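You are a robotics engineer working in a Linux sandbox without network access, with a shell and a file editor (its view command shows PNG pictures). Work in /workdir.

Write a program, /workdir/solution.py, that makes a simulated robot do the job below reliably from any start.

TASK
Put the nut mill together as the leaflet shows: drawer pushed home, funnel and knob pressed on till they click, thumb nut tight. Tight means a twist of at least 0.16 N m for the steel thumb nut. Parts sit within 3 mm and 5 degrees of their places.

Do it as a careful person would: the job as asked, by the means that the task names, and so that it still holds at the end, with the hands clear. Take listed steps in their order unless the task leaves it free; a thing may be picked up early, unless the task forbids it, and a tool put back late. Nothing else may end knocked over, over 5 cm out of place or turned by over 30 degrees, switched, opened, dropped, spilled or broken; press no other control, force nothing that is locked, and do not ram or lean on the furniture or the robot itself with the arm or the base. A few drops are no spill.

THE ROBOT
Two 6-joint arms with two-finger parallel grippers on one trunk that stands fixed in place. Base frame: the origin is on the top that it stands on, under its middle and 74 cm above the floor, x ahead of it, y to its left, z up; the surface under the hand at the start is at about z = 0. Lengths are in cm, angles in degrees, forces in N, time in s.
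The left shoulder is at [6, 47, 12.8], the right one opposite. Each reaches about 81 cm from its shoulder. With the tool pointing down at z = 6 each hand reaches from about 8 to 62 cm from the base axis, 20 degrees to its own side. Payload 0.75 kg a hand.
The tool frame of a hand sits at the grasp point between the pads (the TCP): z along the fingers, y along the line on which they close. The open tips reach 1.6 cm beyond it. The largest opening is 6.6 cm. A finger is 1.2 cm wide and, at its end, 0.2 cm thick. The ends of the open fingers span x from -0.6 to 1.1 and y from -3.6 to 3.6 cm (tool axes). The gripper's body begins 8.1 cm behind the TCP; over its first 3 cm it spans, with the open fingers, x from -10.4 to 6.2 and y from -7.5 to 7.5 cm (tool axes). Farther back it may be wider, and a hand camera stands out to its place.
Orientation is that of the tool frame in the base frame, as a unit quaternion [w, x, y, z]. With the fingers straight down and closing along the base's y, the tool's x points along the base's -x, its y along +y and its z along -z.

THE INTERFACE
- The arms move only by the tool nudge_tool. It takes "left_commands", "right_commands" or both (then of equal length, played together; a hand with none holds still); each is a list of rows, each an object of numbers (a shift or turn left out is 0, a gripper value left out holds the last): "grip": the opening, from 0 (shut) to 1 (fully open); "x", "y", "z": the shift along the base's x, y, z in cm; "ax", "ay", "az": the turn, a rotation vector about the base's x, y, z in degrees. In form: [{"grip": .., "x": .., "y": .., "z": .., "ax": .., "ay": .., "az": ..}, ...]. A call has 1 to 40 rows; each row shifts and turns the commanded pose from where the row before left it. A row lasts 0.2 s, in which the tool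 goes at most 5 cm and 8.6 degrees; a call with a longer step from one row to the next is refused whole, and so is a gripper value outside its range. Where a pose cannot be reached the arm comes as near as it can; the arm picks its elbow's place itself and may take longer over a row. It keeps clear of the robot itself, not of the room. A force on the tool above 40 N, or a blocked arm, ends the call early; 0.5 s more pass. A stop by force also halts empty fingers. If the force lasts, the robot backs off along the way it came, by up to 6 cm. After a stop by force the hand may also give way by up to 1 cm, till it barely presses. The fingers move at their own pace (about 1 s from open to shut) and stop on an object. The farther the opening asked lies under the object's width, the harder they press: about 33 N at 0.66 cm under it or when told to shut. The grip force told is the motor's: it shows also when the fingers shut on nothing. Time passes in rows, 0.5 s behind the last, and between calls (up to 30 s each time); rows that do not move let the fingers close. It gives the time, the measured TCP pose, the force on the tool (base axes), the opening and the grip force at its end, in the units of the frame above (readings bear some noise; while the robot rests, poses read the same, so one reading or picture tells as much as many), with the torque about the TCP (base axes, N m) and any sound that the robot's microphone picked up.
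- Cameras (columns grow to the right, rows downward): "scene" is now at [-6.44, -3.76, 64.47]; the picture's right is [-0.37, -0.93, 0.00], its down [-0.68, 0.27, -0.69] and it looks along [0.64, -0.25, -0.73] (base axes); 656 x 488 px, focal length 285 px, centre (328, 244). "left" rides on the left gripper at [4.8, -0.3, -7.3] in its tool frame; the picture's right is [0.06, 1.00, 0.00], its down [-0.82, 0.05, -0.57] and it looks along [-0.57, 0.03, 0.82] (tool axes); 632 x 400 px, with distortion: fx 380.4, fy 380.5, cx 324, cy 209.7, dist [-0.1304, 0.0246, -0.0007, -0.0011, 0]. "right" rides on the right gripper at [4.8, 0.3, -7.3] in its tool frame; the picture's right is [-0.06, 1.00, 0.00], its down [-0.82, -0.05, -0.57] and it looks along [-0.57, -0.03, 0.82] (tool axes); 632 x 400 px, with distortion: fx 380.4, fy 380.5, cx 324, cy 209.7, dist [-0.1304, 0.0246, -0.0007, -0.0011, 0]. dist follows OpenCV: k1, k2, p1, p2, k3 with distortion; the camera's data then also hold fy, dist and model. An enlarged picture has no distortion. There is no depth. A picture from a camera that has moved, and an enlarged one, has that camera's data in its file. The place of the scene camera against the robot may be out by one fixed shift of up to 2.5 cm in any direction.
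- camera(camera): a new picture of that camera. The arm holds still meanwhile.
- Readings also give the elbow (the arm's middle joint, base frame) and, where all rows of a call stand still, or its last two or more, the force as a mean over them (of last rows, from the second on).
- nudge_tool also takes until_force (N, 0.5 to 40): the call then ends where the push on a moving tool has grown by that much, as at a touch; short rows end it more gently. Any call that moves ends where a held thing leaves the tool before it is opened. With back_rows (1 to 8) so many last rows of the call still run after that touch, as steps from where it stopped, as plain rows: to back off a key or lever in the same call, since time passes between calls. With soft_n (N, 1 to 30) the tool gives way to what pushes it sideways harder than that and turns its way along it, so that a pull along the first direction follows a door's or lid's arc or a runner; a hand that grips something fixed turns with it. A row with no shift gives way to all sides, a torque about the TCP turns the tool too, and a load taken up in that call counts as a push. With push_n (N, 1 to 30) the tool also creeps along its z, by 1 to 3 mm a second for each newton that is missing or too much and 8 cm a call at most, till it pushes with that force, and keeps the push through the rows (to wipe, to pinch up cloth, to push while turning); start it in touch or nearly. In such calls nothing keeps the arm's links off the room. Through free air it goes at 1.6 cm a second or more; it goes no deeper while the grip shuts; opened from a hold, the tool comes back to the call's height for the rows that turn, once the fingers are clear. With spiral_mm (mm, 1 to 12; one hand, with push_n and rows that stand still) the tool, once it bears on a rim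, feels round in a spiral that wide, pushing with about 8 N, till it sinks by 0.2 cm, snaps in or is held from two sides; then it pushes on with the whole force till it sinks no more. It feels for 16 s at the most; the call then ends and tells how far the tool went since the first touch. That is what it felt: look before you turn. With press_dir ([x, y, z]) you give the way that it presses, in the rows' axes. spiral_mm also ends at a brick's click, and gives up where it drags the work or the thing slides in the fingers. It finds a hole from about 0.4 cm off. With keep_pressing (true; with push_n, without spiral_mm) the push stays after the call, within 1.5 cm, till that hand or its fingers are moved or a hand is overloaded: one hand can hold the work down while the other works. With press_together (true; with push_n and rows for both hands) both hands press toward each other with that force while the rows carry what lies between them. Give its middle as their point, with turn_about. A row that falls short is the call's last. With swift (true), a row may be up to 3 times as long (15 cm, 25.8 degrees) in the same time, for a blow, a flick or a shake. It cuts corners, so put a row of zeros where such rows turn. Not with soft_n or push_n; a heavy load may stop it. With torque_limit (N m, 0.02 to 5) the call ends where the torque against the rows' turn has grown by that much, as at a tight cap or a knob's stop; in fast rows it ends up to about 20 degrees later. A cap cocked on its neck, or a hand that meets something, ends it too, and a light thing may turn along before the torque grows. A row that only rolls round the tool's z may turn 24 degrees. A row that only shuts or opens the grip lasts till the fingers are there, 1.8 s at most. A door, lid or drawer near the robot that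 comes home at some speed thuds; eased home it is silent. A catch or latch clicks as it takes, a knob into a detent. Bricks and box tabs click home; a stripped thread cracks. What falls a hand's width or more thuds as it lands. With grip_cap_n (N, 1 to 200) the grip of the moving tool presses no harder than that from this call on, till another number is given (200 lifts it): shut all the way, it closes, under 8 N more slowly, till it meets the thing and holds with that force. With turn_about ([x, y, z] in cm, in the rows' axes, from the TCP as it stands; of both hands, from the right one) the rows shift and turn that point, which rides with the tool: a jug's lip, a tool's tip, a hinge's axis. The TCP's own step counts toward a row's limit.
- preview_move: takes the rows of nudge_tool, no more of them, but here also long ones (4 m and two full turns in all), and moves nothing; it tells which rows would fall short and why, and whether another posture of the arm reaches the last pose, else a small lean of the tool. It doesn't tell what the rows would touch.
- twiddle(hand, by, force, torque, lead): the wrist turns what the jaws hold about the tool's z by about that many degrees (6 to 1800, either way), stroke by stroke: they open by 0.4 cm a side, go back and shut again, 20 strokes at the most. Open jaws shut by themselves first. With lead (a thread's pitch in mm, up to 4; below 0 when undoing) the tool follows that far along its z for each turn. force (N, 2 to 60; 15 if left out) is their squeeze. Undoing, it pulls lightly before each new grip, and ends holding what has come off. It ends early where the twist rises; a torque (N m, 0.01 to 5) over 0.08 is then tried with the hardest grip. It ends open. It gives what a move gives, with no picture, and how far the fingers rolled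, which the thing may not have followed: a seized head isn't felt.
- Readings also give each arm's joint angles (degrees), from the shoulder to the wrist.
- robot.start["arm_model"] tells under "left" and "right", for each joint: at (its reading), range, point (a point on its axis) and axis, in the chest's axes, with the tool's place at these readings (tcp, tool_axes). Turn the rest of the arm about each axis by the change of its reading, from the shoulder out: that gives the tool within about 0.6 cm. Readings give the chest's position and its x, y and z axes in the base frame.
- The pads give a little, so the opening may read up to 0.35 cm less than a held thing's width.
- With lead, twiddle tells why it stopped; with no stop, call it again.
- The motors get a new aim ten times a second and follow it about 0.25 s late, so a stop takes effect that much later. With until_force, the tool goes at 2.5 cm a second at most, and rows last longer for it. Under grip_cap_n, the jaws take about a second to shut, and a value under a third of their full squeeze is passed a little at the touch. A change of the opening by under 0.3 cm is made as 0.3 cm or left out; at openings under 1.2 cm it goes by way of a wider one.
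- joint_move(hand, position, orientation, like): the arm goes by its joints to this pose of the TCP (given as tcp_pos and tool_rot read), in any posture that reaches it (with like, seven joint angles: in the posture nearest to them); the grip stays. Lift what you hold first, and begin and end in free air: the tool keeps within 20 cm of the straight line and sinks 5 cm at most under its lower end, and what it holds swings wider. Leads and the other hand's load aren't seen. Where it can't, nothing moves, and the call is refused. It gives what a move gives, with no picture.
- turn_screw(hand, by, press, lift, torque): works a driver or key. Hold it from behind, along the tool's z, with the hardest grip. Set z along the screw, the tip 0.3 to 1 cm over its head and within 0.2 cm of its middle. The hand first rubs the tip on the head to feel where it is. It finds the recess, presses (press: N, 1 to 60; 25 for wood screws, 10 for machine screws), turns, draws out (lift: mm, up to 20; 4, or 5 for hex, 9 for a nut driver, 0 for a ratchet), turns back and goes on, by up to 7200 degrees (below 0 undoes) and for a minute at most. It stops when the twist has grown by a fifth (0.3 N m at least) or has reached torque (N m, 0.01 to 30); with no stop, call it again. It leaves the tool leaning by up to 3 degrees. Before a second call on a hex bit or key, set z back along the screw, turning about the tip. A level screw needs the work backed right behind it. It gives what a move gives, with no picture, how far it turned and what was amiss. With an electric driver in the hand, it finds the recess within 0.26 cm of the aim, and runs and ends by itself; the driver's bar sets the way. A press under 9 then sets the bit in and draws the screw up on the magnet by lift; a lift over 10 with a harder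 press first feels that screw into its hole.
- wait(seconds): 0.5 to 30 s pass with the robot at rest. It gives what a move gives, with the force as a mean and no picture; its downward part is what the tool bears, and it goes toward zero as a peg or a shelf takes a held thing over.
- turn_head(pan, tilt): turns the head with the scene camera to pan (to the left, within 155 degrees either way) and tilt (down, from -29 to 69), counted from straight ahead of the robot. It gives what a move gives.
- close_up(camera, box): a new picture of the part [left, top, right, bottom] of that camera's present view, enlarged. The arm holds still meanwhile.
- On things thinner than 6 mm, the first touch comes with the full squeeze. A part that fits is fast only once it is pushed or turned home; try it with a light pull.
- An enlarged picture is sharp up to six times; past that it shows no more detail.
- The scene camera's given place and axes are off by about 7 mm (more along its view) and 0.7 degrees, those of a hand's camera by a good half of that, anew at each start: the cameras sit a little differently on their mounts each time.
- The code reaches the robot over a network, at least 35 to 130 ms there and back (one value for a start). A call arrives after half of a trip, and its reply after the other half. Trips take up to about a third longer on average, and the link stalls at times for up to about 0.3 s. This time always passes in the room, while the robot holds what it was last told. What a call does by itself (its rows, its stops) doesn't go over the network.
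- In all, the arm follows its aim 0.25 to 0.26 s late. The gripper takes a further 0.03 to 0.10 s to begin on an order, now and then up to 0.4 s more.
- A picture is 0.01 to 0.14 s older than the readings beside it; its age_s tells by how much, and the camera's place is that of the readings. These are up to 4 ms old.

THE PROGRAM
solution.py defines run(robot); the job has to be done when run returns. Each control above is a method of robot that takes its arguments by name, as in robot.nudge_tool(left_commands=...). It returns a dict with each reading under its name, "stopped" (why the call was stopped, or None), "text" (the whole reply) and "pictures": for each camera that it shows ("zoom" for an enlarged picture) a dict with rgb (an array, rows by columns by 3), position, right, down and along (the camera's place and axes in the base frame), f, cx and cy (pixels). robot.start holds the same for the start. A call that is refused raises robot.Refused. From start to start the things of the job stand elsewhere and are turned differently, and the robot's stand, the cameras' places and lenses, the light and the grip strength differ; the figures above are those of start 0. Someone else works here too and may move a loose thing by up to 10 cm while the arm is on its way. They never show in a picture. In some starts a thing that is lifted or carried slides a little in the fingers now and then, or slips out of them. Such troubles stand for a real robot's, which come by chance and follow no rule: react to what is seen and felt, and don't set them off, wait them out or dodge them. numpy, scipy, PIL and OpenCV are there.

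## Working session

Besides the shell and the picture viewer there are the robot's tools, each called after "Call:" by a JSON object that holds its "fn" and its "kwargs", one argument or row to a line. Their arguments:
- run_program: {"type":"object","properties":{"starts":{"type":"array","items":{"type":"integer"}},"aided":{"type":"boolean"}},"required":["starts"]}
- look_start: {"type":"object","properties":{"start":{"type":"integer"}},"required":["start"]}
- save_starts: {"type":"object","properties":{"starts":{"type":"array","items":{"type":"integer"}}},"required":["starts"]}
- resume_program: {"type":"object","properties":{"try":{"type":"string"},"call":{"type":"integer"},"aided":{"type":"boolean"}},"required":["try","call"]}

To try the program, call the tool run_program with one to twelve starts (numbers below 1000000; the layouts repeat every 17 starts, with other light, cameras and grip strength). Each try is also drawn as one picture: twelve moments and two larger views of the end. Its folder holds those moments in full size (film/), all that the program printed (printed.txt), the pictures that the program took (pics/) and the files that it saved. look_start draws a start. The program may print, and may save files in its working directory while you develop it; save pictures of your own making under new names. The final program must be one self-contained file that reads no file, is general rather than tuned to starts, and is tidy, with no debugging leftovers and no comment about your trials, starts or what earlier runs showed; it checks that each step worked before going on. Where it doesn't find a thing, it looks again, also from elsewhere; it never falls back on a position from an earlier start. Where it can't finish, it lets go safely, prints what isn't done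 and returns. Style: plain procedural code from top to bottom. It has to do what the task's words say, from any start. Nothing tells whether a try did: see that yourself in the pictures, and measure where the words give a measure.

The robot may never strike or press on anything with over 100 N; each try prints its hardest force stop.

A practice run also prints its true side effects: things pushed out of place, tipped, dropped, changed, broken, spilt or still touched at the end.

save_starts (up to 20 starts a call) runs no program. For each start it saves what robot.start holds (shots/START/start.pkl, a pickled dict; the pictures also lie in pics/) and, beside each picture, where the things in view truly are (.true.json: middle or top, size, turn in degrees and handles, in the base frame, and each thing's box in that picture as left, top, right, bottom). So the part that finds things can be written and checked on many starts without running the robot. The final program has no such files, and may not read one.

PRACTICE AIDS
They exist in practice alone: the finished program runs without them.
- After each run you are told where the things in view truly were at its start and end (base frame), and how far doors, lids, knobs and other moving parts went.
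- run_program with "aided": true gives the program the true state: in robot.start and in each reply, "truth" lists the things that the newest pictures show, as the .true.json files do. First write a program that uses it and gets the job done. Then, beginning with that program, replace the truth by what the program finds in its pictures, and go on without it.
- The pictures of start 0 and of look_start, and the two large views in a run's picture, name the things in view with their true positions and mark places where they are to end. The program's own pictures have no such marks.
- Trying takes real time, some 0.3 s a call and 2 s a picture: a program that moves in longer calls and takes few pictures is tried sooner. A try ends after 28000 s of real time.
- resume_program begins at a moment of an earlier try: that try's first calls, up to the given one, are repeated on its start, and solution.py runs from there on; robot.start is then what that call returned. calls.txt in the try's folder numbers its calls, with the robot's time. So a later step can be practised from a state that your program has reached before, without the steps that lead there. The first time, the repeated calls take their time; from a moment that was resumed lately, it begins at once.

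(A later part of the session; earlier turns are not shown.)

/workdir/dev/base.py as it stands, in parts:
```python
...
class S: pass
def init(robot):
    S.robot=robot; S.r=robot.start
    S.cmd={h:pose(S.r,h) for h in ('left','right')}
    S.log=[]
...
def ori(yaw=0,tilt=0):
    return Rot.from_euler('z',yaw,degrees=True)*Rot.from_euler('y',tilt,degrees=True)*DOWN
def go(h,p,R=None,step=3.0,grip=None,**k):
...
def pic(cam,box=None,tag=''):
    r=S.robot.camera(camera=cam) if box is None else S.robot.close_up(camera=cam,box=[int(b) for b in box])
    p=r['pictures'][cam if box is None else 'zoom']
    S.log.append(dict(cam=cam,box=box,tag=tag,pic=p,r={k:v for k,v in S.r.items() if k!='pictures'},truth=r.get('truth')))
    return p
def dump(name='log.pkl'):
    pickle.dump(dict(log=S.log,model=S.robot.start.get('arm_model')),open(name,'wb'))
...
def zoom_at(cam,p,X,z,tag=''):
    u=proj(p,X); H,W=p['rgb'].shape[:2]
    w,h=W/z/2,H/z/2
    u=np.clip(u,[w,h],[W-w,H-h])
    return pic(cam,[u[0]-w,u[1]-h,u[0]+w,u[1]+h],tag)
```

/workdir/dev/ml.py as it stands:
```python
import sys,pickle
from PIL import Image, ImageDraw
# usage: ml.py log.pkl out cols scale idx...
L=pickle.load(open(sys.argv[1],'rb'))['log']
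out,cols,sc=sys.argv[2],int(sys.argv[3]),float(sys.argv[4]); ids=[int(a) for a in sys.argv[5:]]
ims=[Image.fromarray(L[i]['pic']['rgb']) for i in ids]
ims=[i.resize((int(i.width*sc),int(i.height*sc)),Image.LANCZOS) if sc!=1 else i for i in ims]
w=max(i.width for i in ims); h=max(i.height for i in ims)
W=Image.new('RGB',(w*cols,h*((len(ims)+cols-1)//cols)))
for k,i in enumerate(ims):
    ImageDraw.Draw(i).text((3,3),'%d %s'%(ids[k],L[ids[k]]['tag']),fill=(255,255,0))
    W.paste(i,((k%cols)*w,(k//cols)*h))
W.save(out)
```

```bash
mkdir -p /workdir/src; cd /workdir; cat > src/a_head.py <<'EOF'
"""Assemble the nut mill: drawer, bush, ring, cone, funnel, crank, washer, thumb nut, knob.

Lengths are in cm and poses are 4x4 matrices. Every part is described by a small
solid model whose edges are fitted to the pictures.
"""
import itertools
from types import SimpleNamespace

import cv2
import numpy as np
from scipy.optimize import least_squares
from scipy.spatial.transform import Rotation


# ---------------------------------------------------------------- geometry

def frame(at=(0, 0, 0), rot=None):
    pose = np.eye(4)
    pose[:3, 3] = at
    if rot is not None:
        pose[:3, :3] = rot
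    return pose


def shift(x=0.0, y=0.0, z=0.0):
    return frame((x, y, z))


def turn(x=0.0, y=0.0, z=0.0):
    """The pose that turns by this rotation vector, in degrees."""
    return frame(rot=cv2.Rodrigues(np.radians([float(x), float(y), float(z)]))[0])


def motion(step):
    """Six numbers (shift, rotation vector in degrees) as a pose."""
    return shift(*step[:3]) @ turn(*step[3:])


def numbers(pose):
    return np.r_[pose[:3, 3], Rotation.from_matrix(pose[:3, :3]).as_rotvec(degrees=True)]


def inverse(pose):
    return frame(-pose[:3, :3].T @ pose[:3, 3], pose[:3, :3].T)


def moved(pose, points):
    return np.asarray(points, float) @ pose[:3, :3].T + pose[:3, 3]


def unit(vectors):
    return vectors / (np.linalg.norm(vectors, axis=-1, keepdims=True) + 1e-12)


def dot(a, b):
    return np.sum(a * b, axis=-1)


def wrap(angle, period=360.0):
    return (angle + period / 2) % period - period / 2


def heading(pose):
    return np.degrees(np.arctan2(pose[1, 0], pose[0, 0]))


def lean(pose):
    return np.degrees(np.arccos(np.clip(pose[2, 2], -1, 1)))


def standing(x, y, yaw=0.0, z=0.0):
    return shift(x, y, z) @ turn(z=yaw)

EOF
cat > src/b_solid.py <<'EOF'

# ---------------------------------------------------------------- solid models
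# An edge sample is a row: point, tangent, the normals of the two faces that meet
# there, the radius of the rounding, and its weights as an outline and as a crease.

def edge_rows(points, tangent, first, second, *rest):
    columns = [np.broadcast_to(part, points.shape) for part in (points, tangent, first, second)]
    return np.hstack(columns + [np.tile(rest, (len(points), 1))])


def box_edges(low, high, side, step, *rest):
    rows, axes = [], np.eye(3)
    for along in range(3):
        a, b = (along + 1) % 3, (along + 2) % 3
        count = max(2, round((high[along] - low[along]) / step))
        for sa, sb in itertools.product((-1, 1), repeat=2):
            points = np.zeros((count, 3))
            points[:, along] = np.linspace(low[along], high[along], count + 2)[1:-1]
            points[:, a] = high[a] if sa > 0 else low[a]
            points[:, b] = high[b] if sb > 0 else low[b]
            first = sa * axes[a] * (1 if a == 2 else side)
            second = sb * axes[b] * (1 if b == 2 else side)
            if side > 0 or along == 2 or (sa if a == 2 else sb) > 0:
                rows.append(edge_rows(points, axes[along], first, second, *rest))
    return np.vstack(rows)


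def block(x, y, z, step=0.3, rounding=0.0, outline=1.0, crease=0.0, pocket=None):
    """A box, with an optional box-shaped pocket that is open upward."""
    low, high = np.array([x, y, z], float).T
    rows = box_edges(low, high, 1, step, rounding, outline, crease)
    if pocket is not None:
        pocket = np.array(pocket, float).T
        rows = np.vstack([rows, box_edges(*pocket, -1, step, rounding, outline, crease)])
    return SimpleNamespace(kind='block', low=low, high=high, pocket=pocket, rows=rows, place=np.eye(4))


def lathe(profile, step=0.15, place=None, outline=1.0, crease=1.0, sides=1.0, slot=0.0):
    """A turned solid. The profile (radius, height) runs up the outside and down the inside."""
    profile = np.array(profile, float)
    run = np.roll(profile, -1, 0) - profile
    normals = unit(np.c_[run[:, 1], -run[:, 0]])
    rows = []
    for (radius, z), before, after in zip(profile, np.roll(normals, 1, 0), normals):
        if radius > 0:
            angles = np.linspace(0, 2 * np.pi, 4 * round(radius * 1.6 / step + 1), endpoint=False)
            out = np.c_[np.cos(angles), np.sin(angles), 0 * angles]
            first, second = (out * n[0] + [0, 0, n[1]] for n in (before, after))
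            sharp = crease * (before @ after < 0.8)
            rows.append(edge_rows(out * radius + [0, 0, z], np.cross([0, 0, 1], out),
                                  first, second, 0.0, outline, sharp))
    rows = np.vstack(rows)
    return SimpleNamespace(kind='lathe', profile=profile, run=run, normals=normals, step=step, sides=sides,
                           slot=slot, rows=rows[np.abs(rows[:, 0]) >= slot],
                           place=np.eye(4) if place is None else place)


def side_lines(solid, eye):
    """Where the sight lines graze the flanks of a turned solid."""
    rows = []
    for (radius, z), run, normal in zip(solid.profile, solid.run, solid.normals):
        if normal[0] > 0.05:
            cosine = (radius - normal[1] * (eye[2] - z) / normal[0]) / (np.hypot(*eye[:2]) + 1e-9)
            share = np.linspace(0, 1, round(np.hypot(*run) / solid.step) + 3)[1:-1, None]
            for side in (-1, 1):
                angle = np.arctan2(eye[1], eye[0]) + side * np.arccos(np.clip(cosine, -1, 1))
                out, up = np.array([np.cos(angle), np.sin(angle), 0]), np.array([0, 0, 1.0])
                along, face = out * run[0] + up * run[1], out * normal[0] + up * normal[1]
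                weight = solid.sides * (abs(cosine) < 0.98 and abs(radius * out[0]) >= solid.slot)
                rows.append(edge_rows(out * radius + up * z + share * along, unit(along),
                                      face, face, 0.0, weight, weight))
    return rows


def slab_span(low, high, origin, ray):
    ray = np.where(np.abs(ray) < 1e-9, 1e-9, ray)
    one, two = (low - origin) / ray, (high - origin) / ray
    return np.maximum(np.minimum(one, two).max(1), 0), np.minimum(np.maximum(one, two).min(1), 1)


def blocks_sight(solid, points, eye):
    """Which of the points the solid hides from the eye (both in its shape's frame)."""
    back = inverse(solid.place)
    origin = moved(back, points)
    ray = moved(back, eye) - origin
    if solid.kind == 'block':
        enter, leave = slab_span(solid.low, solid.high, origin, ray)
        hit = enter < leave
        if solid.pocket is not None:
            first, last = slab_span(solid.pocket[0] - 1e-3, solid.pocket[1] + 1e-3, origin, ray)
            hit &= (first > enter) | (last < leave)
        return hit
    hit = np.zeros(len(origin), bool)
    for (radius, z), (wider, higher) in zip(solid.profile, solid.run):
        if radius == 0 and wider == 0:
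            continue
        higher = higher if abs(higher) > 1e-3 else 1e-3
        r0, r1 = radius + wider / higher * (origin[:, 2] - z), wider / higher * ray[:, 2]
        a = dot(ray[:, :2], ray[:, :2]) - r1 * r1
        b = dot(origin[:, :2], ray[:, :2]) - r0 * r1
        square = b * b - a * (dot(origin[:, :2], origin[:, :2]) - r0 * r0)
        for sign in (-1, 1):
            t = (-b + sign * np.sqrt(np.maximum(square, 0))) / (a + 1e-12)
            share = (origin[:, 2] + t * ray[:, 2] - z) / higher
            hit |= ((square > 0) & (t > 0) & (t < 1) & (share >= 0) & (share <= 1)
                    & (np.abs(origin[:, 0] + t * ray[:, 0]) >= solid.slot))
    return hit


def hidden(things, points, eye):
    """Which points lie behind one of the things, given as (shape, pose)."""
    mask = np.zeros(len(points), bool)
    for shape, pose in things:
        back = inverse(pose)
        local, local_eye = moved(back, points), moved(back, eye)
        for solid in shape:
            mask |= blocks_sight(solid, local, local_eye)
    return mask


def all_edges(shape, eye):
    """Points, tangents, weights and probes (just off the surface) of a shape's edges."""
    found = []
    for solid in shape:
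        local = moved(inverse(solid.place), eye)
        rows = np.vstack([solid.rows] + (side_lines(solid, local) if solid.kind == 'lathe' else []))
        point, tangent, first, second = (rows[:, i:i + 3] for i in (0, 3, 6, 9))
        rounding, outline, crease = rows[:, 12:].T
        sight, between = local - point, unit(first + second)
        faces = (dot(first, sight) > -1e-6).astype(int) + (dot(second, sight) > -1e-6)
        across = unit(np.cross(tangent, sight))
        across *= np.sign(dot(across, between))[:, None]
        outward = np.where(faces[:, None] == 1, across, between)
        seen = point + rounding[:, None] * (outward - between / dot(between, first)[:, None])
        found.append((moved(solid.place, seen), tangent @ solid.place[:3, :3].T,
                      outline * (faces == 1) + crease * (faces == 2),
                      moved(solid.place, point + 0.02 * between)))
    return [np.concatenate(column) for column in zip(*found)]

EOF
cat > src/c_view.py <<'EOF'

# ---------------------------------------------------------------- pictures

def make_view(picture):
    rotation = Rotation.from_matrix(np.c_[picture['right'], picture['down'], picture['along']])
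    rgb = np.asarray(picture['rgb'], np.float32)
    return SimpleNamespace(
        rgb=rgb, soft=cv2.GaussianBlur(rgb, (0, 0), 1.0), size=np.array(rgb.shape[1::-1]),
        pose=frame(picture['position'], rotation.as_matrix()), blockers=[],
        focal=np.array([picture['f'], picture.get('fy', picture['f'])]),
        centre=np.array([picture['cx'], picture['cy']]) - 0.5, dist=picture.get('dist'))


def pixels(view, points, camera=None):
    local = moved(inverse(view.pose if camera is None else camera), points)
    flat = np.clip(local[..., :2] / np.maximum(local[..., 2:], 1e-3), -1.6, 1.6)
    if view.dist is not None:
        k1, k2, p1, p2, k3 = view.dist
        x, y = flat[..., 0], flat[..., 1]
        r2 = x * x + y * y
        gain = 1 + r2 * (k1 + r2 * (k2 + r2 * k3))
        flat = np.stack([x * gain + 2 * p1 * x * y + p2 * (r2 + 2 * x * x),
                         y * gain + p1 * (r2 + 2 * y * y) + 2 * p2 * x * y], -1)
    return flat * view.focal + view.centre


def in_picture(view, spots, margin=4):
    return np.all((spots > margin) & (spots < view.size - 1 - margin), axis=-1)


def colours(image, spots):
    """The image's values at these spots, interpolated."""
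    grid = np.asarray(spots, np.float32).reshape(len(spots), -1, 2)
    values = cv2.remap(image, grid, None, cv2.INTER_LINEAR, borderMode=cv2.BORDER_REPLICATE)
    return values.reshape(spots.shape[:-1] + image.shape[2:])


def visible_edges(view, shape, pose, gap=3.0):
    """The edge samples of a shape that this view should show, some pixels apart."""
    eye = view.pose[:3, 3]
    point, tangent, weight, probe = all_edges(shape, moved(inverse(pose), eye))
    spots = pixels(view, moved(pose, point))
    index = np.flatnonzero((weight > 0) & in_picture(view, spots))
    index = index[~hidden([(shape, pose)] + view.blockers, moved(pose, probe[index]), eye)]
    index = index[np.unique(np.round(spots[index] / gap) @ [1, 10000], return_index=True)[1]]
    along = unit(pixels(view, moved(pose, point[index] + 0.01 * tangent[index])) - spots[index])
    return SimpleNamespace(view=view, index=index, point=point[index], weight=weight[index],
                           spots=spots[index], normal=along[:, ::-1] * [1, -1])


def find_edges(edges, reach):
    """Along each sample's normal: the offsets and clearness of the three best colour steps."""
    offsets = np.arange(-reach - 2, reach + 3.0)
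    along = edges.normal[:, ::-1] * [1, -1]
    line = edges.spots[:, None] + offsets[:, None] * edges.normal[:, None]
    strip = sum(colours(edges.view.soft, line + side * along[:, None]) for side in (-2, 0, 2)) / 3
    step = np.linalg.norm(strip[:, 2:] - strip[:, :-2], axis=2)
    before, peak, after = step[:, :-2], step[:, 1:-1], step[:, 2:]
    clear = peak / (peak + 6 + 0.08 * strip[:, 2:-2].mean(2))
    clear *= (peak > before) & (peak >= after) & (peak > 0.25 * peak.max(1, keepdims=True))
    clear = np.clip((clear - 0.2) / 0.6, 0, 1)
    where = offsets[2:-2] + 0.5 * (before - after) / np.minimum(before - 2 * peak + after, -1e-6)
    best = np.argsort(-clear, axis=1)[:, :3]
    edges.offsets, edges.clear = np.take_along_axis(where, best, 1), np.take_along_axis(clear, best, 1)


def misfit(edges, spots, spread):
    """For each sample, the distance to the likeliest colour step and the trust in it."""
    miss = dot(spots - edges.spots, edges.normal)[:, None] - edges.offsets
    trust = edges.clear / (1 + (miss / spread) ** 2) ** 2
    pick = np.arange(len(miss)), trust.argmax(1)
    return miss[pick], trust[pick]


def fit_shape(views, shape, pose, slack, reaches=(10, 5, 3), centre=None):
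    """Refine a pose on the edges in the views. slack: its doubt along and about its own axes."""
    slack, free = np.asarray(slack, float), np.flatnonzero(slack)
    centre, probe = pose if centre is None else centre, 1e-3
    state = numbers(inverse(centre) @ pose)
    prior = np.diag(slack[free] ** -2.0)
    result = SimpleNamespace(pose=pose, support=0.0, count=0, know=prior, sets=[])
    for reach in reaches:
        sets = [visible_edges(view, shape, result.pose) for view in views]
        sets = [edges for edges in sets if len(edges.point) > 5]
        if not sets:
            break
        for edges in sets:
            find_edges(edges, reach)
        weight = np.concatenate([edges.weight for edges in sets])
        normal = np.concatenate([edges.normal for edges in sets])
        for spread in np.geomspace(reach / 2, max(reach / 5, 0.8), 4):
            spots = [[pixels(edges.view, moved(centre @ motion(state + nudge), edges.point)) for edges in sets]
                     for nudge in [np.zeros(6), *(probe * np.eye(6)[free])]]
            miss, trust = np.hstack([misfit(edges, at, spread) for edges, at in zip(sets, spots[0])])
            slope = np.stack([dot(np.vstack(at) - np.vstack(spots[0]), normal) / probe for at in spots[1:]], 1)
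            pull = slope.T * trust * weight / (4 * spread ** 2)
            result.know = pull @ slope + prior
            state[free] -= np.linalg.solve(result.know, pull @ miss + prior @ state[free])
        result.pose = centre @ motion(state)
        result.support = np.sum(weight * (np.abs(miss) < 1.5) * (trust > 0.02)) / weight.sum()
        result.count, result.sets = len(weight), sets
    return result

EOF
cat > dev/vis.py <<'EOF'
import sys,pickle
for f in ('a_head','b_solid','c_view'): exec(open('/workdir/src/%s.py'%f).read())
from PIL import Image
np.set_printoptions(precision=3, suppress=True, linewidth=200)
def draw(view,items,scale=1,gain=1.0,crop=None):
    im=np.clip(view.rgb*gain,0,255).astype(np.uint8)
    im=cv2.resize(im,None,fx=scale,fy=scale,interpolation=cv2.INTER_CUBIC) if scale!=1 else im.copy()
    allp=[]
    for shape,pose in items:
        e=visible_edges(view,shape,pose,gap=4)
        if len(e.point)<1: continue
        find_edges(e,3); m,t=misfit(e,e.spots,1.0); allp.append(e.spots)
        for u,mm,tt in zip(e.spots,m,t):
            col=(0,255,0) if abs(mm)<1.5 and tt>.02 else (255,0,255)
            x,y=np.round((u+.5)*scale-.5).astype(int); im[max(y,0):y+(2 if scale>1 else 1),max(x,0):x+(2 if scale>1 else 1)]=col
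    if crop and allp:
        p=np.vstack(allp)*scale; c=(p.min(0)+p.max(0))/2; h=max((p.max(0)-p.min(0)).max()/2*1.2,40)
        M=np.array([[crop/2/h,0,crop/2-c[0]*crop/2/h],[0,crop/2/h,crop/2-c[1]*crop/2/h]])
        im=cv2.warpAffine(im,M,(crop,crop),flags=cv2.INTER_AREA)
    return im
def sheet(ims,path,cols=3,labels=None):
    w=max(i.shape[1] for i in ims); h=max(i.shape[0] for i in ims)
    W=np.zeros((h*((len(ims)+cols-1)//cols),w*cols,3),np.uint8)
    for k,i in enumerate(ims):
        i=i.copy()
        if labels: cv2.putText(i,str(labels[k]),(3,14),0,.45,(255,255,0),1)
        W[k//cols*h:k//cols*h+i.shape[0],k%cols*w:k%cols*w+i.shape[1]]=i
    Image.fromarray(W).save(path)
def dimfit(make,P,free,groups,slack,rounds=4,reach=(8,5,3,3),psig=0.3,verbose=True):
    """groups: list of [views,pose]; fits dims + per-group poses"""
    P=dict(P); P0=dict(P); nf=len(free); slack=np.array(slack,float); fi=np.flatnonzero(slack); centres=[g[1] for g in groups]
    for rd in range(rounds):
        rc=reach[min(rd,len(reach)-1)]
        shape=make(P); shapes=[make({**P,k:P[k]+1e-5}) for k in free]
        A=[];data=[]
        for gi,g in enumerate(groups):
            for v in g[0]:
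                e=visible_edges(v,shape,g[1])
                if len(e.point)<6: continue
                find_edges(e,rc); eye=moved(inverse(g[1]),v.pose[:3,3])
                J=np.zeros((len(e.point),nf+len(fi)*len(groups))); n0=len(all_edges(shape,eye)[0])
                for k,s in enumerate(shapes):
                    pt=all_edges(s,eye)[0]
                    if len(pt)==n0: J[:,k]=np.clip(dot(pixels(v,moved(g[1],pt[e.index]))-e.spots,e.normal)/1e-5,-2000,2000)
                for k,a in enumerate(fi):
                    J[:,nf+gi*len(fi)+k]=dot(pixels(v,moved(g[1]@motion(np.eye(6)[a]*1e-4),e.point))-e.spots,e.normal)/1e-4
                data.append((e,J))
        x=np.zeros(J.shape[1]); x0=np.r_[[P[k]-P0[k] for k in free],np.concatenate([numbers(inverse(c)@g[1])[fi] for c,g in zip(centres,groups)])]
        pr=np.diag(np.r_[[psig]*nf,np.tile(slack[fi],len(groups))]**-2.)
        for sp in np.geomspace(rc/2,max(rc/5,.8),6):
            H=pr.copy(); b=pr@(x+x0); ms=[]
            for e,J in data:
                m,t=misfit(e,e.spots+(J@x)[:,None]*e.normal,sp); w=t*e.weight/(4*sp*sp)
                H+=(J.T*w)@J; b+=(J.T*w)@m; ms.append(np.where(t>.02,m,9))
            x-=np.linalg.solve(H,b)
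        for k,n in enumerate(free): P[n]+=x[k]
        for gi,g in enumerate(groups):
            d=np.zeros(6); d[fi]=x[nf+gi*len(fi):][:len(fi)]; g[1]=g[1]@motion(d)
    ms=np.concatenate(ms); sd=np.sqrt(np.diag(np.linalg.inv(H)))
    if verbose:
        print('n',len(ms),'inl',np.mean(abs(ms)<1.5).round(2),'rms',np.sqrt(np.mean(ms[abs(ms)<1.5]**2)).round(2))
        print(', '.join('%s=%.3f(%.3f)'%(n,P[n],sd[k]) for k,n in enumerate(free)))
    return P
EOF
cat > dev/fb.py <<'EOF'
exec(open('dev/vis.py').read())
L=pickle.load(open('runs/004_start1/log.pkl','rb'))['log']
P=dict(xb=6.9,by=7.5,bl=21.8,zb=1.2,tx=5.85,ty=6.05,zt=7.41,zu=6.1,wx=5.37,wo=5.68,wi=4.84,rc=3.3,ri=2.9,zc=9.5,zbr=6.4,rh=2.2,rs=.4,rt=.3,top=18.5,ch=.1,bx=.6,rb=.15,rr=.1,zh=6.4,wb=5.4)
def make(P):
    g=SimpleNamespace(**P)
    return [block((g.xb-g.bl,g.xb),(-g.by,g.by),(0,g.zb),rounding=g.rb),
      block((-g.tx,g.tx),(-g.ty,g.ty),(g.zu,g.zt),rounding=g.rr),
      block((-g.wx,g.wb),(g.wi,g.wo),(g.zb,g.zu),rounding=.1),
      block((-g.wx,g.wb),(-g.wo,-g.wi),(g.zb,g.zu),rounding=.1),
      block((g.wb-.8,g.wb),(-g.wi,g.wi),(g.zb,g.zu),outline=0),
      lathe([(g.rh,g.zt),(g.ri,g.zt+.001),(g.rh,g.zt+.002)][:1]+[(g.rh+.3,g.zt+.001),(g.rh,g.zt+.03)],sides=0,outline=0,crease=0),
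      lathe([(g.rc,g.zt),(g.rc,g.zc),(g.ri,g.zc),(g.ri,g.zt)],slot=.7,crease=.3),
      lathe([(0,g.zt),(g.rs,g.zt),(g.rs,g.top-g.ch),(g.rt,g.top),(0,g.top)],step=.06)]
E=np.array([[ 0.42,-0.41,0.4,-2.25,-0.64,-0.72],[1.68,0.48,2.48,0.71,-0.16,-0.08],[0.68,0.26,2.88,0.29,-0.73,0.18],[0.26,0.52,2.91,-0.06,-0.43,0.14],[0.39,0.39,2.93,0.8,-0.15,-0.08]])
groups=[]
for i,e in zip((1,8,14,16,6),E):
    vs=[make_view(L[i]['pic'])]
    for v in vs: v.pose=frame(v.pose[:3,3]+e[3:],turn(*e[:3])[:3,:3]@v.pose[:3,:3])
    groups.append([vs,standing(36.2,-17)])
P=dimfit(make,P,[k for k in P if k not in('by','rh','zh','zbr','bx')],groups,[1,1,1,3,3,3],reach=(5,4,3,3))
sheet([draw(g[0][0],[(make(P),g[1])],scale=1.5) for g in groups[:4]],'pics/a.png',2)
EOF
python3 dev/fb.py
```

```text
n 2549 inl 0.91 rms 0.38
xb=6.976(0.024), bl=21.790(0.035), zb=1.249(0.155), tx=5.844(0.019), ty=6.037(0.019), zt=7.461(0.123), zu=6.077(0.122), wx=5.436(0.151), wo=5.659(0.070), wi=4.674(0.052), rc=3.317(0.013), ri=2.873(0.012), zc=9.370(0.094), rs=0.406(0.003), rt=0.300(0.004), top=18.525(0.107), ch=0.214(0.028), rb=0.073(0.156), rr=0.175(0.129), wb=5.388(0.283)
```

View /workdir/pics/a.png

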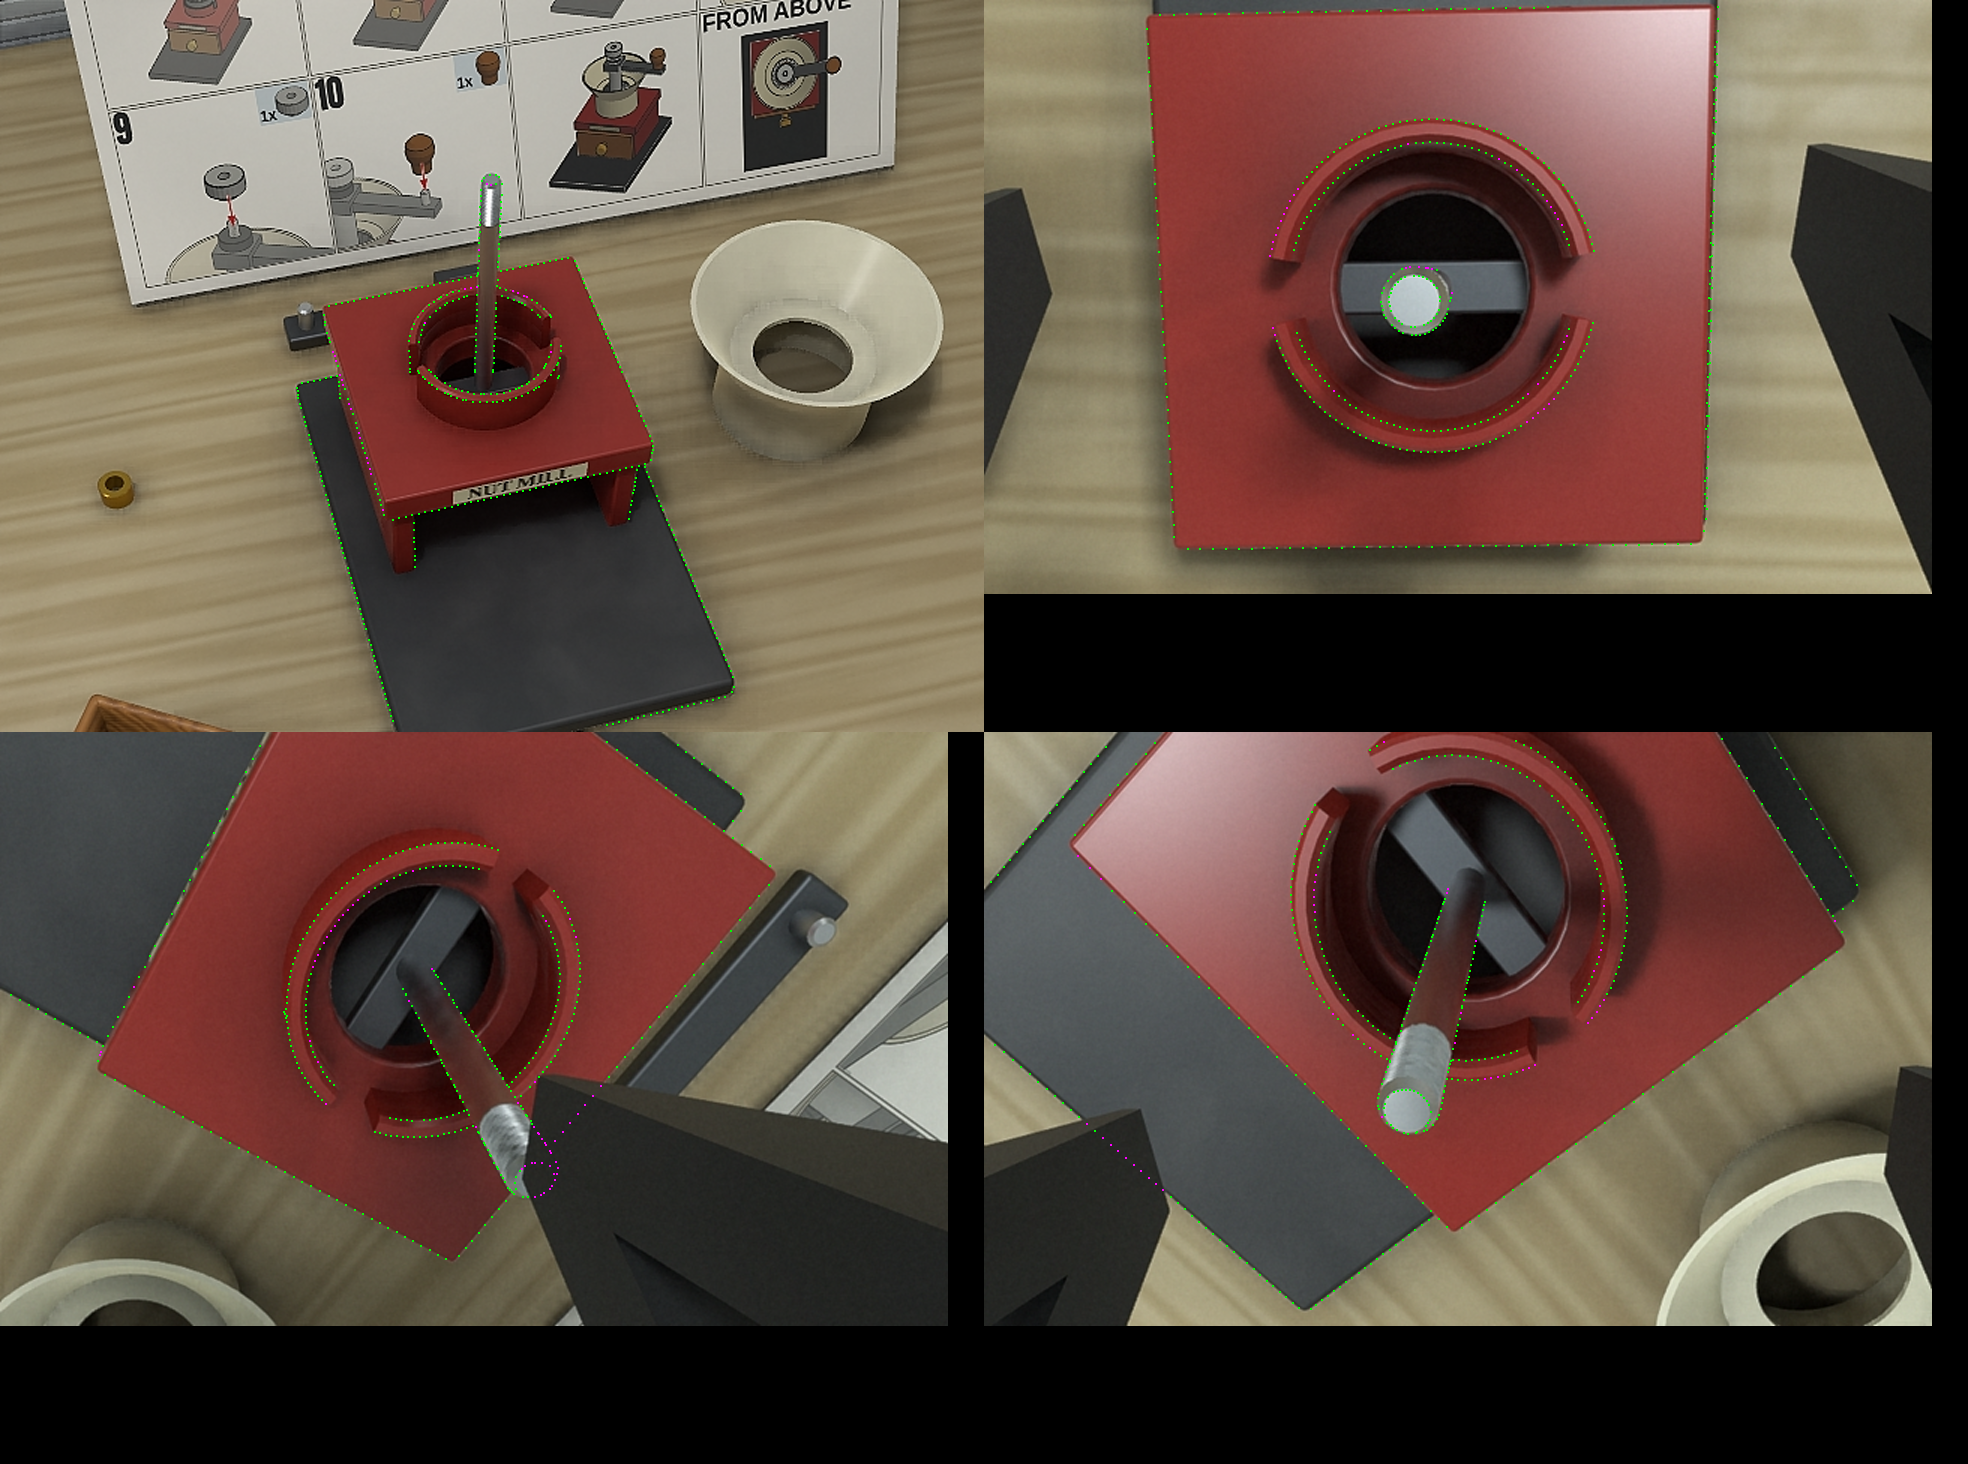

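```bash
cd /workdir; cat > dev/kin.py <<'EOF'
def ik(h,T):
    s=1 if h=='right' else -1
    w=T[:3,3]-19.97*T[:3,2]-[6,-47*s,12.82]
    q1=np.degrees(np.arctan2(w[1],w[0])); r=np.hypot(w[0],w[1]); d=np.hypot(r,w[2])
    L1=np.hypot(30,5.955); L2=30
    if d>L1+L2-.3: return None
    a=np.degrees(np.arctan2(r,w[2]))-np.degrees(np.arccos((L1*L1+d*d-L2*L2)/(2*L1*d)))
    q2=a-np.degrees(np.arctan2(5.955,30))
    e=L1*np.array([np.sin(np.radians(a)),np.cos(np.radians(a))])
    fa=np.degrees(np.arctan2(r-e[0],w[2]-e[1])); q4=fa-q2
    R=(turn(z=q1)@turn(y=fa))[:3,:3].T@T[:3,:3]
    q5,q6,q7=Rotation.from_matrix(R).as_euler('ZYZ',degrees=True)
    return np.array([q1,q2,q4,q5,q6,q7])
def fk(h,q,all=False):
    s=1 if h=='right' else -1
    F=[shift(6,-47*s,12.82)@turn(z=q[0])]
    F.append(F[-1]@turn(y=q[1])); F.append(F[-1]@shift(5.955,0,30)@turn(y=q[2])); F.append(F[-1]@turn(z=q[3])); F.append(F[-1]@shift(z=30)@turn(y=q[4])); F.append(F[-1]@turn(z=q[5])@shift(z=19.97))
    return F if all else F[-1]
def okq(h,q):
    if q is None: return False
    return -100<q[1]<68 and 4<q[2]<175 and 15<q[4]<123 and abs(q[5])<170 and abs(q[3])<100 and fk(h,q,True)[2][1,3]>-52
EOF
cat > dev/e3.py <<'EOF'
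def run(robot):
    init(robot)
    tr={t['name']:t for t in robot.start['truth']}
    b=tr['red mill body']; B=standing(*b['centre'][:2],b['yaw']+90)@shift(x=3.9)
    go('right',[30,-45,30],ori(0)); go('left',[30,40,30],ori(0))
    robot.turn_head(pan=-15,tilt=60)
    p=pic('scene',tag='scene'); zoom_at('scene',p,b['centre'],2.6,'scenebody')
    rng=np.random.default_rng(int(b['centre'][0]*10))
    for h,N in (('right',45),('left',20)):
        sh=np.array([6,47 if h=='left' else -47])
        n=0
        while n<N:
            X=B[:3,3]+[-2,0,7]+rng.normal(size=3)*[2,2,0]
            yaw=rng.uniform(-100,170) if h=='right' else rng.uniform(-120,0)
            R=ori(yaw,rng.uniform(-25,25))*Rot.from_euler('x',rng.normal()*8,degrees=True)
            P=X-R.apply(np.array([4.8,0,-7.3])+np.array([-.57,0,.82])*rng.uniform(20,42))
            T=frame(P,R.as_matrix())
            if P[2]<(23 if np.hypot(*(P[:2]-B[:2,3]))<19 else 14) or P[0]>42 or P[1]<-44 or P[0]<12 or P[1]>22: continue
            p0,R0=S.cmd[h]; good=True; qp=ik(h,frame(p0,R0.as_matrix()))
            w=(R*R0.inv()).as_rotvec()
            for t in np.linspace(0,1,25):
                Pt=p0+(P-p0)*t; q=ik(h,frame(Pt,(Rot.from_rotvec(w*t)*R0).as_matrix()))
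                if not okq(h,q) or abs(q-qp).max()>40 or (Pt[2]<22.5 and np.hypot(*(Pt[:2]-B[:2,3]))<18): good=False; break
                qp=q
            if not good: continue
            go(h,P,R); pic(h,tag='body'); n+=1
        go(h,[*S.cmd[h][0][:2],max(24,S.cmd[h][0][2])]); go(h,[30,40 if h=='left' else -40,26],ori(0))
    for h in ('right','left'):
        go(h,[20,-12 if h=='right' else 25,24],ori(60 if h=='right' else -60,10))
        for g in (1,.7,.45,.25,.1,0,.25,.45,1):
            S.r=robot.nudge_tool(**{h+'_commands':[{'grip':g}]}); pic(h,tag='fingers %g'%g)
        if h=='right':
            p=pic('scene',tag='scene'); zoom_at('scene',p,S.cmd[h][0]+[0,0,8],1.7,'grip')
            go(h,[20,-12,24],ori(-30,0)); p=pic('scene',tag='scene'); zoom_at('scene',p,S.cmd[h][0]+[0,0,8],1.7,'grip')
        go(h,[30,40 if h=='left' else -40,26],ori(0))
    dump()
EOF
cat src/a_head.py dev/base.py dev/kin.py dev/e3.py > solution.py
```

```text
(no output)
```

Call:
{"fn": "run_program", "kwargs": {
  "starts": [0,4,13],
  "aided": true
}}

```text
start 0: the program ran to its end; ended at 200 s after 184 calls; force stops 0; side effects: none; picture: runs/006_start0/film.png
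truly, at the start (base frame, cm): red mill body middle [33.6, -17.5, 9.2], turned -94.0 degrees; wooden mill drawer middle [28.9, 3.1, 2.3], turned -100.0 degrees; toothed ring middle [47.5, 10.5, 1.5], turned -2.0 degrees; brass bush middle [32.3, 13.6, 0.5], turned -131.0 degrees; grinding cone middle [37.2, 14.9, 4.3], turned -84.0 degrees; iron crank middle [25.3, -36.6, 1.1], turned -56.0 degrees; black washer middle [43.5, -4.6, 0.4], turned -29.0 degrees; cream feed funnel middle [40.2, -34.2, 3.2], turned 100.0 degrees; wooden crank knob middle [39.2, -48.7, 1.6], turned 163.0 degrees; steel thumb nut middle [19.1, -26.2, 0.8], turned -89.0 degrees; green hopper lid middle [29.5, 23.0, 1.6], turned 90.0 degrees; leaflet middle [61.5, -15.9, 13.3], turned -89.0 degrees; hopper middle [44.5, 33.0, 3.9], turned 90.0 degrees; green portion slide middle [29.5, 35.3, 1.6], turned 0.0 degrees; steel spout middle [38.7, 42.7, 2.0], turned 90.0 degrees; long sleeve middle [46.0, 46.5, 5.6], turned 90.0 degrees
truly, at the end (base frame, cm): red mill body middle [33.6, -17.5, 9.2], turned -94.0 degrees; wooden mill drawer middle [28.9, 3.1, 2.3], turned -100.0 degrees; toothed ring middle [47.5, 10.5, 1.5], turned -2.0 degrees; brass bush middle [32.3, 13.6, 0.5], turned -131.0 degrees; grinding cone middle [37.2, 14.9, 4.3], turned -84.0 degrees; iron crank middle [25.3, -36.6, 1.1], turned -56.0 degrees; black washer middle [43.5, -4.6, 0.4], turned -29.0 degrees; cream feed funnel middle [40.2, -34.2, 3.2], turned 100.0 degrees; wooden crank knob middle [39.2, -48.7, 1.6], turned 163.0 degrees; steel thumb nut middle [19.1, -26.2, 0.8], turned -89.0 degrees; green portion slide middle [29.5, 35.3, 1.6], turned 0.0 degrees; steel spout middle [38.7, 42.7, 2.0],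 turned 90.0 degrees; long sleeve middle [46.0, 46.5, 5.6], turned 90.0 degrees; hopper middle [44.5, 33.0, 3.9], turned 90.0 degrees; filler base middle [27.5, 55.5, 8.7], turned -90.0 degrees; green hopper lid middle [29.5, 23.0, 1.6], turned 90.0 degrees
STOP None ['left hand out of reach, approached as far as the arm can: row 2 (row 2: the arm is stretched; short by 0.6 cm and 0.0 degrees)']

start 4: the program ran to its end; ended at 208 s after 184 calls; force stops 0; side effects: none; picture: runs/006_start4/film.png
truly, at the start (base frame, cm): red mill body middle [33.5, -16.0, 9.2], turned -88.0 degrees; wooden mill drawer middle [29.6, -0.5, 2.3], turned -90.0 degrees; toothed ring middle [44.5, -0.1, 1.5], turned 130.0 degrees; brass bush middle [33.0, 8.3, 0.5], turned -160.0 degrees; grinding cone middle [43.5, 13.2, 4.3], turned -122.0 degrees; iron crank middle [37.4, -48.8, 1.1], turned 1.0 degrees; black washer middle [46.2, -29.2, 0.4], turned 152.0 degrees; cream feed funnel middle [34.6, -37.3, 3.2], turned 106.0 degrees; wooden crank knob middle [13.3, -32.3, 1.6], turned -89.0 degrees; steel thumb nut middle [18.2, -27.5, 0.8], turned 20.0 degrees; green hopper lid middle [29.5, 23.0, 1.6], turned 90.0 degrees; leaflet middle [61.2, -19.4, 13.3], turned -90.0 degrees; hopper middle [44.5, 33.0, 3.9], turned 90.0 degrees; green portion slide middle [29.5, 35.3, 1.6], turned 0.0 degrees
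truly, at the end (base frame, cm): red mill body middle [33.5, -16.0, 9.2], turned -88.0 degrees; wooden mill drawer middle [29.6, -0.5, 2.3], turned -90.0 degrees; toothed ring middle [44.5, -0.1, 1.5], turned 130.0 degrees; brass bush middle [33.0, 8.3, 0.5], turned -160.0 degrees; grinding cone middle [43.5, 13.2, 4.3], turned -122.0 degrees; iron crank middle [37.4, -48.8, 1.1], turned 1.0 degrees; black washer middle [46.2, -29.2, 0.4], turned 152.0 degrees; cream feed funnel middle [34.6, -37.3, 3.2], turned 106.0 degrees; wooden crank knob middle [13.3, -32.3, 1.6], turned -89.0 degrees; steel thumb nut middle [18.2, -27.5, 0.8], turned 20.0 degrees; green portion slide middle [29.5, 35.3, 1.6], turned 0.0 degrees; steel spout middle [38.7, 42.7, 2.0], turned 90.0 degrees; long sleeve middle [46.0, 46.5, 5.6], turned 90.0 degrees; hopper middle [44.5, 33.0, 3.9], turned 90.0 degrees; filler base middle [27.5, 55.5, 8.7], turned -90.0 degrees; green hopper lid middle [29.5, 23.0, 1.6], turned 90.0 degrees

start 13: the program ran to its end; ended at 201 s after 184 calls; force stops 0; side effects: none; picture: runs/006_start13/film.png
truly, at the start (base frame, cm): red mill body middle [32.1, -17.0, 9.2], turned -90.0 degrees; wooden mill drawer middle [31.1, -1.7, 2.3], turned -84.0 degrees; toothed ring middle [44.0, -3.7, 1.5], turned -84.0 degrees; brass bush middle [18.6, 3.1, 0.5], turned -56.0 degrees; grinding cone middle [25.5, 9.2, 4.3], turned -131.0 degrees; iron crank middle [26.0, -36.7, 1.1], turned 138.0 degrees; black washer middle [13.3, -10.0, 0.4], turned -127.0 degrees; cream feed funnel middle [42.1, -35.1, 3.2], turned 2.0 degrees; wooden crank knob middle [7.0, -20.0, 1.6], turned 151.0 degrees; steel thumb nut middle [47.3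, -21.8, 0.8], turned 125.0 degrees; green hopper lid middle [29.5, 23.0, 1.6], turned 90.0 degrees; leaflet middle [61.8, -18.7, 13.3], turned -91.0 degrees; hopper middle [44.5, 33.0, 3.9], turned 90.0 degrees; green portion slide middle [29.5, 35.3, 1.6], turned 0.0 degrees
truly, at the end (base frame, cm): red mill body middle [32.1, -17.0, 9.2], turned -90.0 degrees; wooden mill drawer middle [31.1, -1.7, 2.3], turned -84.0 degrees; toothed ring middle [44.0, -3.7, 1.5], turned -84.0 degrees; brass bush middle [18.6, 3.1, 0.5], turned -56.0 degrees; grinding cone middle [25.5, 9.2, 4.3], turned -131.0 degrees; iron crank middle [26.0, -36.7, 1.1], turned 138.0 degrees; black washer middle [13.3, -10.0, 0.4], turned -127.0 degrees; cream feed funnel middle [42.1, -35.1, 3.2], turned 2.0 degrees; wooden crank knob middle [7.0, -20.0, 1.6], turned 151.0 degrees; green portion slide middle [29.5, 35.3, 1.6], turned 0.0 degrees; steel spout middle [38.7, 42.7, 2.0], turned 90.0 degrees; long sleeve middle [46.0, 46.5, 5.6], turned 90.0 degrees; hopper middle [44.5, 33.0, 3.9], turned 90.0 degrees; filler base middle [27.5, 55.5, 8.7], turned -90.0 degrees; green hopper lid middle [29.5, 23.0, 1.6], turned 90.0 degrees; peg board middle [46.0, 55.5, 1.5], turned -90.0 degrees
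```

```bash
cd /workdir; python3 -c "
import pickle
L=pickle.load(open('runs/006_start13/log.pkl','rb'))['log']
print([(i,e['tag'],e['r'][e['cam']+'_gripper_width'] if e['cam']!='scene' else '') for i,e in enumerate(L) if i>65])
"; python3 dev/ml.py runs/006_start13/log.pkl pics/a.png 3 1 67 69 70 72 77 79
```

```text
[(66, 'body', 6.6), (67, 'fingers 1', 6.6), (68, 'fingers 0.7', 4.6), (69, 'fingers 0.45', 3.0), (70, 'fingers 0.25', 1.7), (71, 'fingers 0.1', 0.6), (72, 'fingers 0', 0.0), (73, 'fingers 0.25', 1.6), (74, 'fingers 0.45', 3.0), (75, 'fingers 1', 6.6), (76, 'scene', ''), (77, 'grip', ''), (78, 'scene', ''), (79, 'grip', ''), (80, 'fingers 1', 6.6), (81, 'fingers 0.7', 4.6), (82, 'fingers 0.45', 3.0), (83, 'fingers 0.25', 1.7), (84, 'fingers 0.1', 0.6), (85, 'fingers 0', 0.0), (86, 'fingers 0.25', 1.6), (87, 'fingers 0.45', 3.0), (88, 'fingers 1', 6.6)]
```

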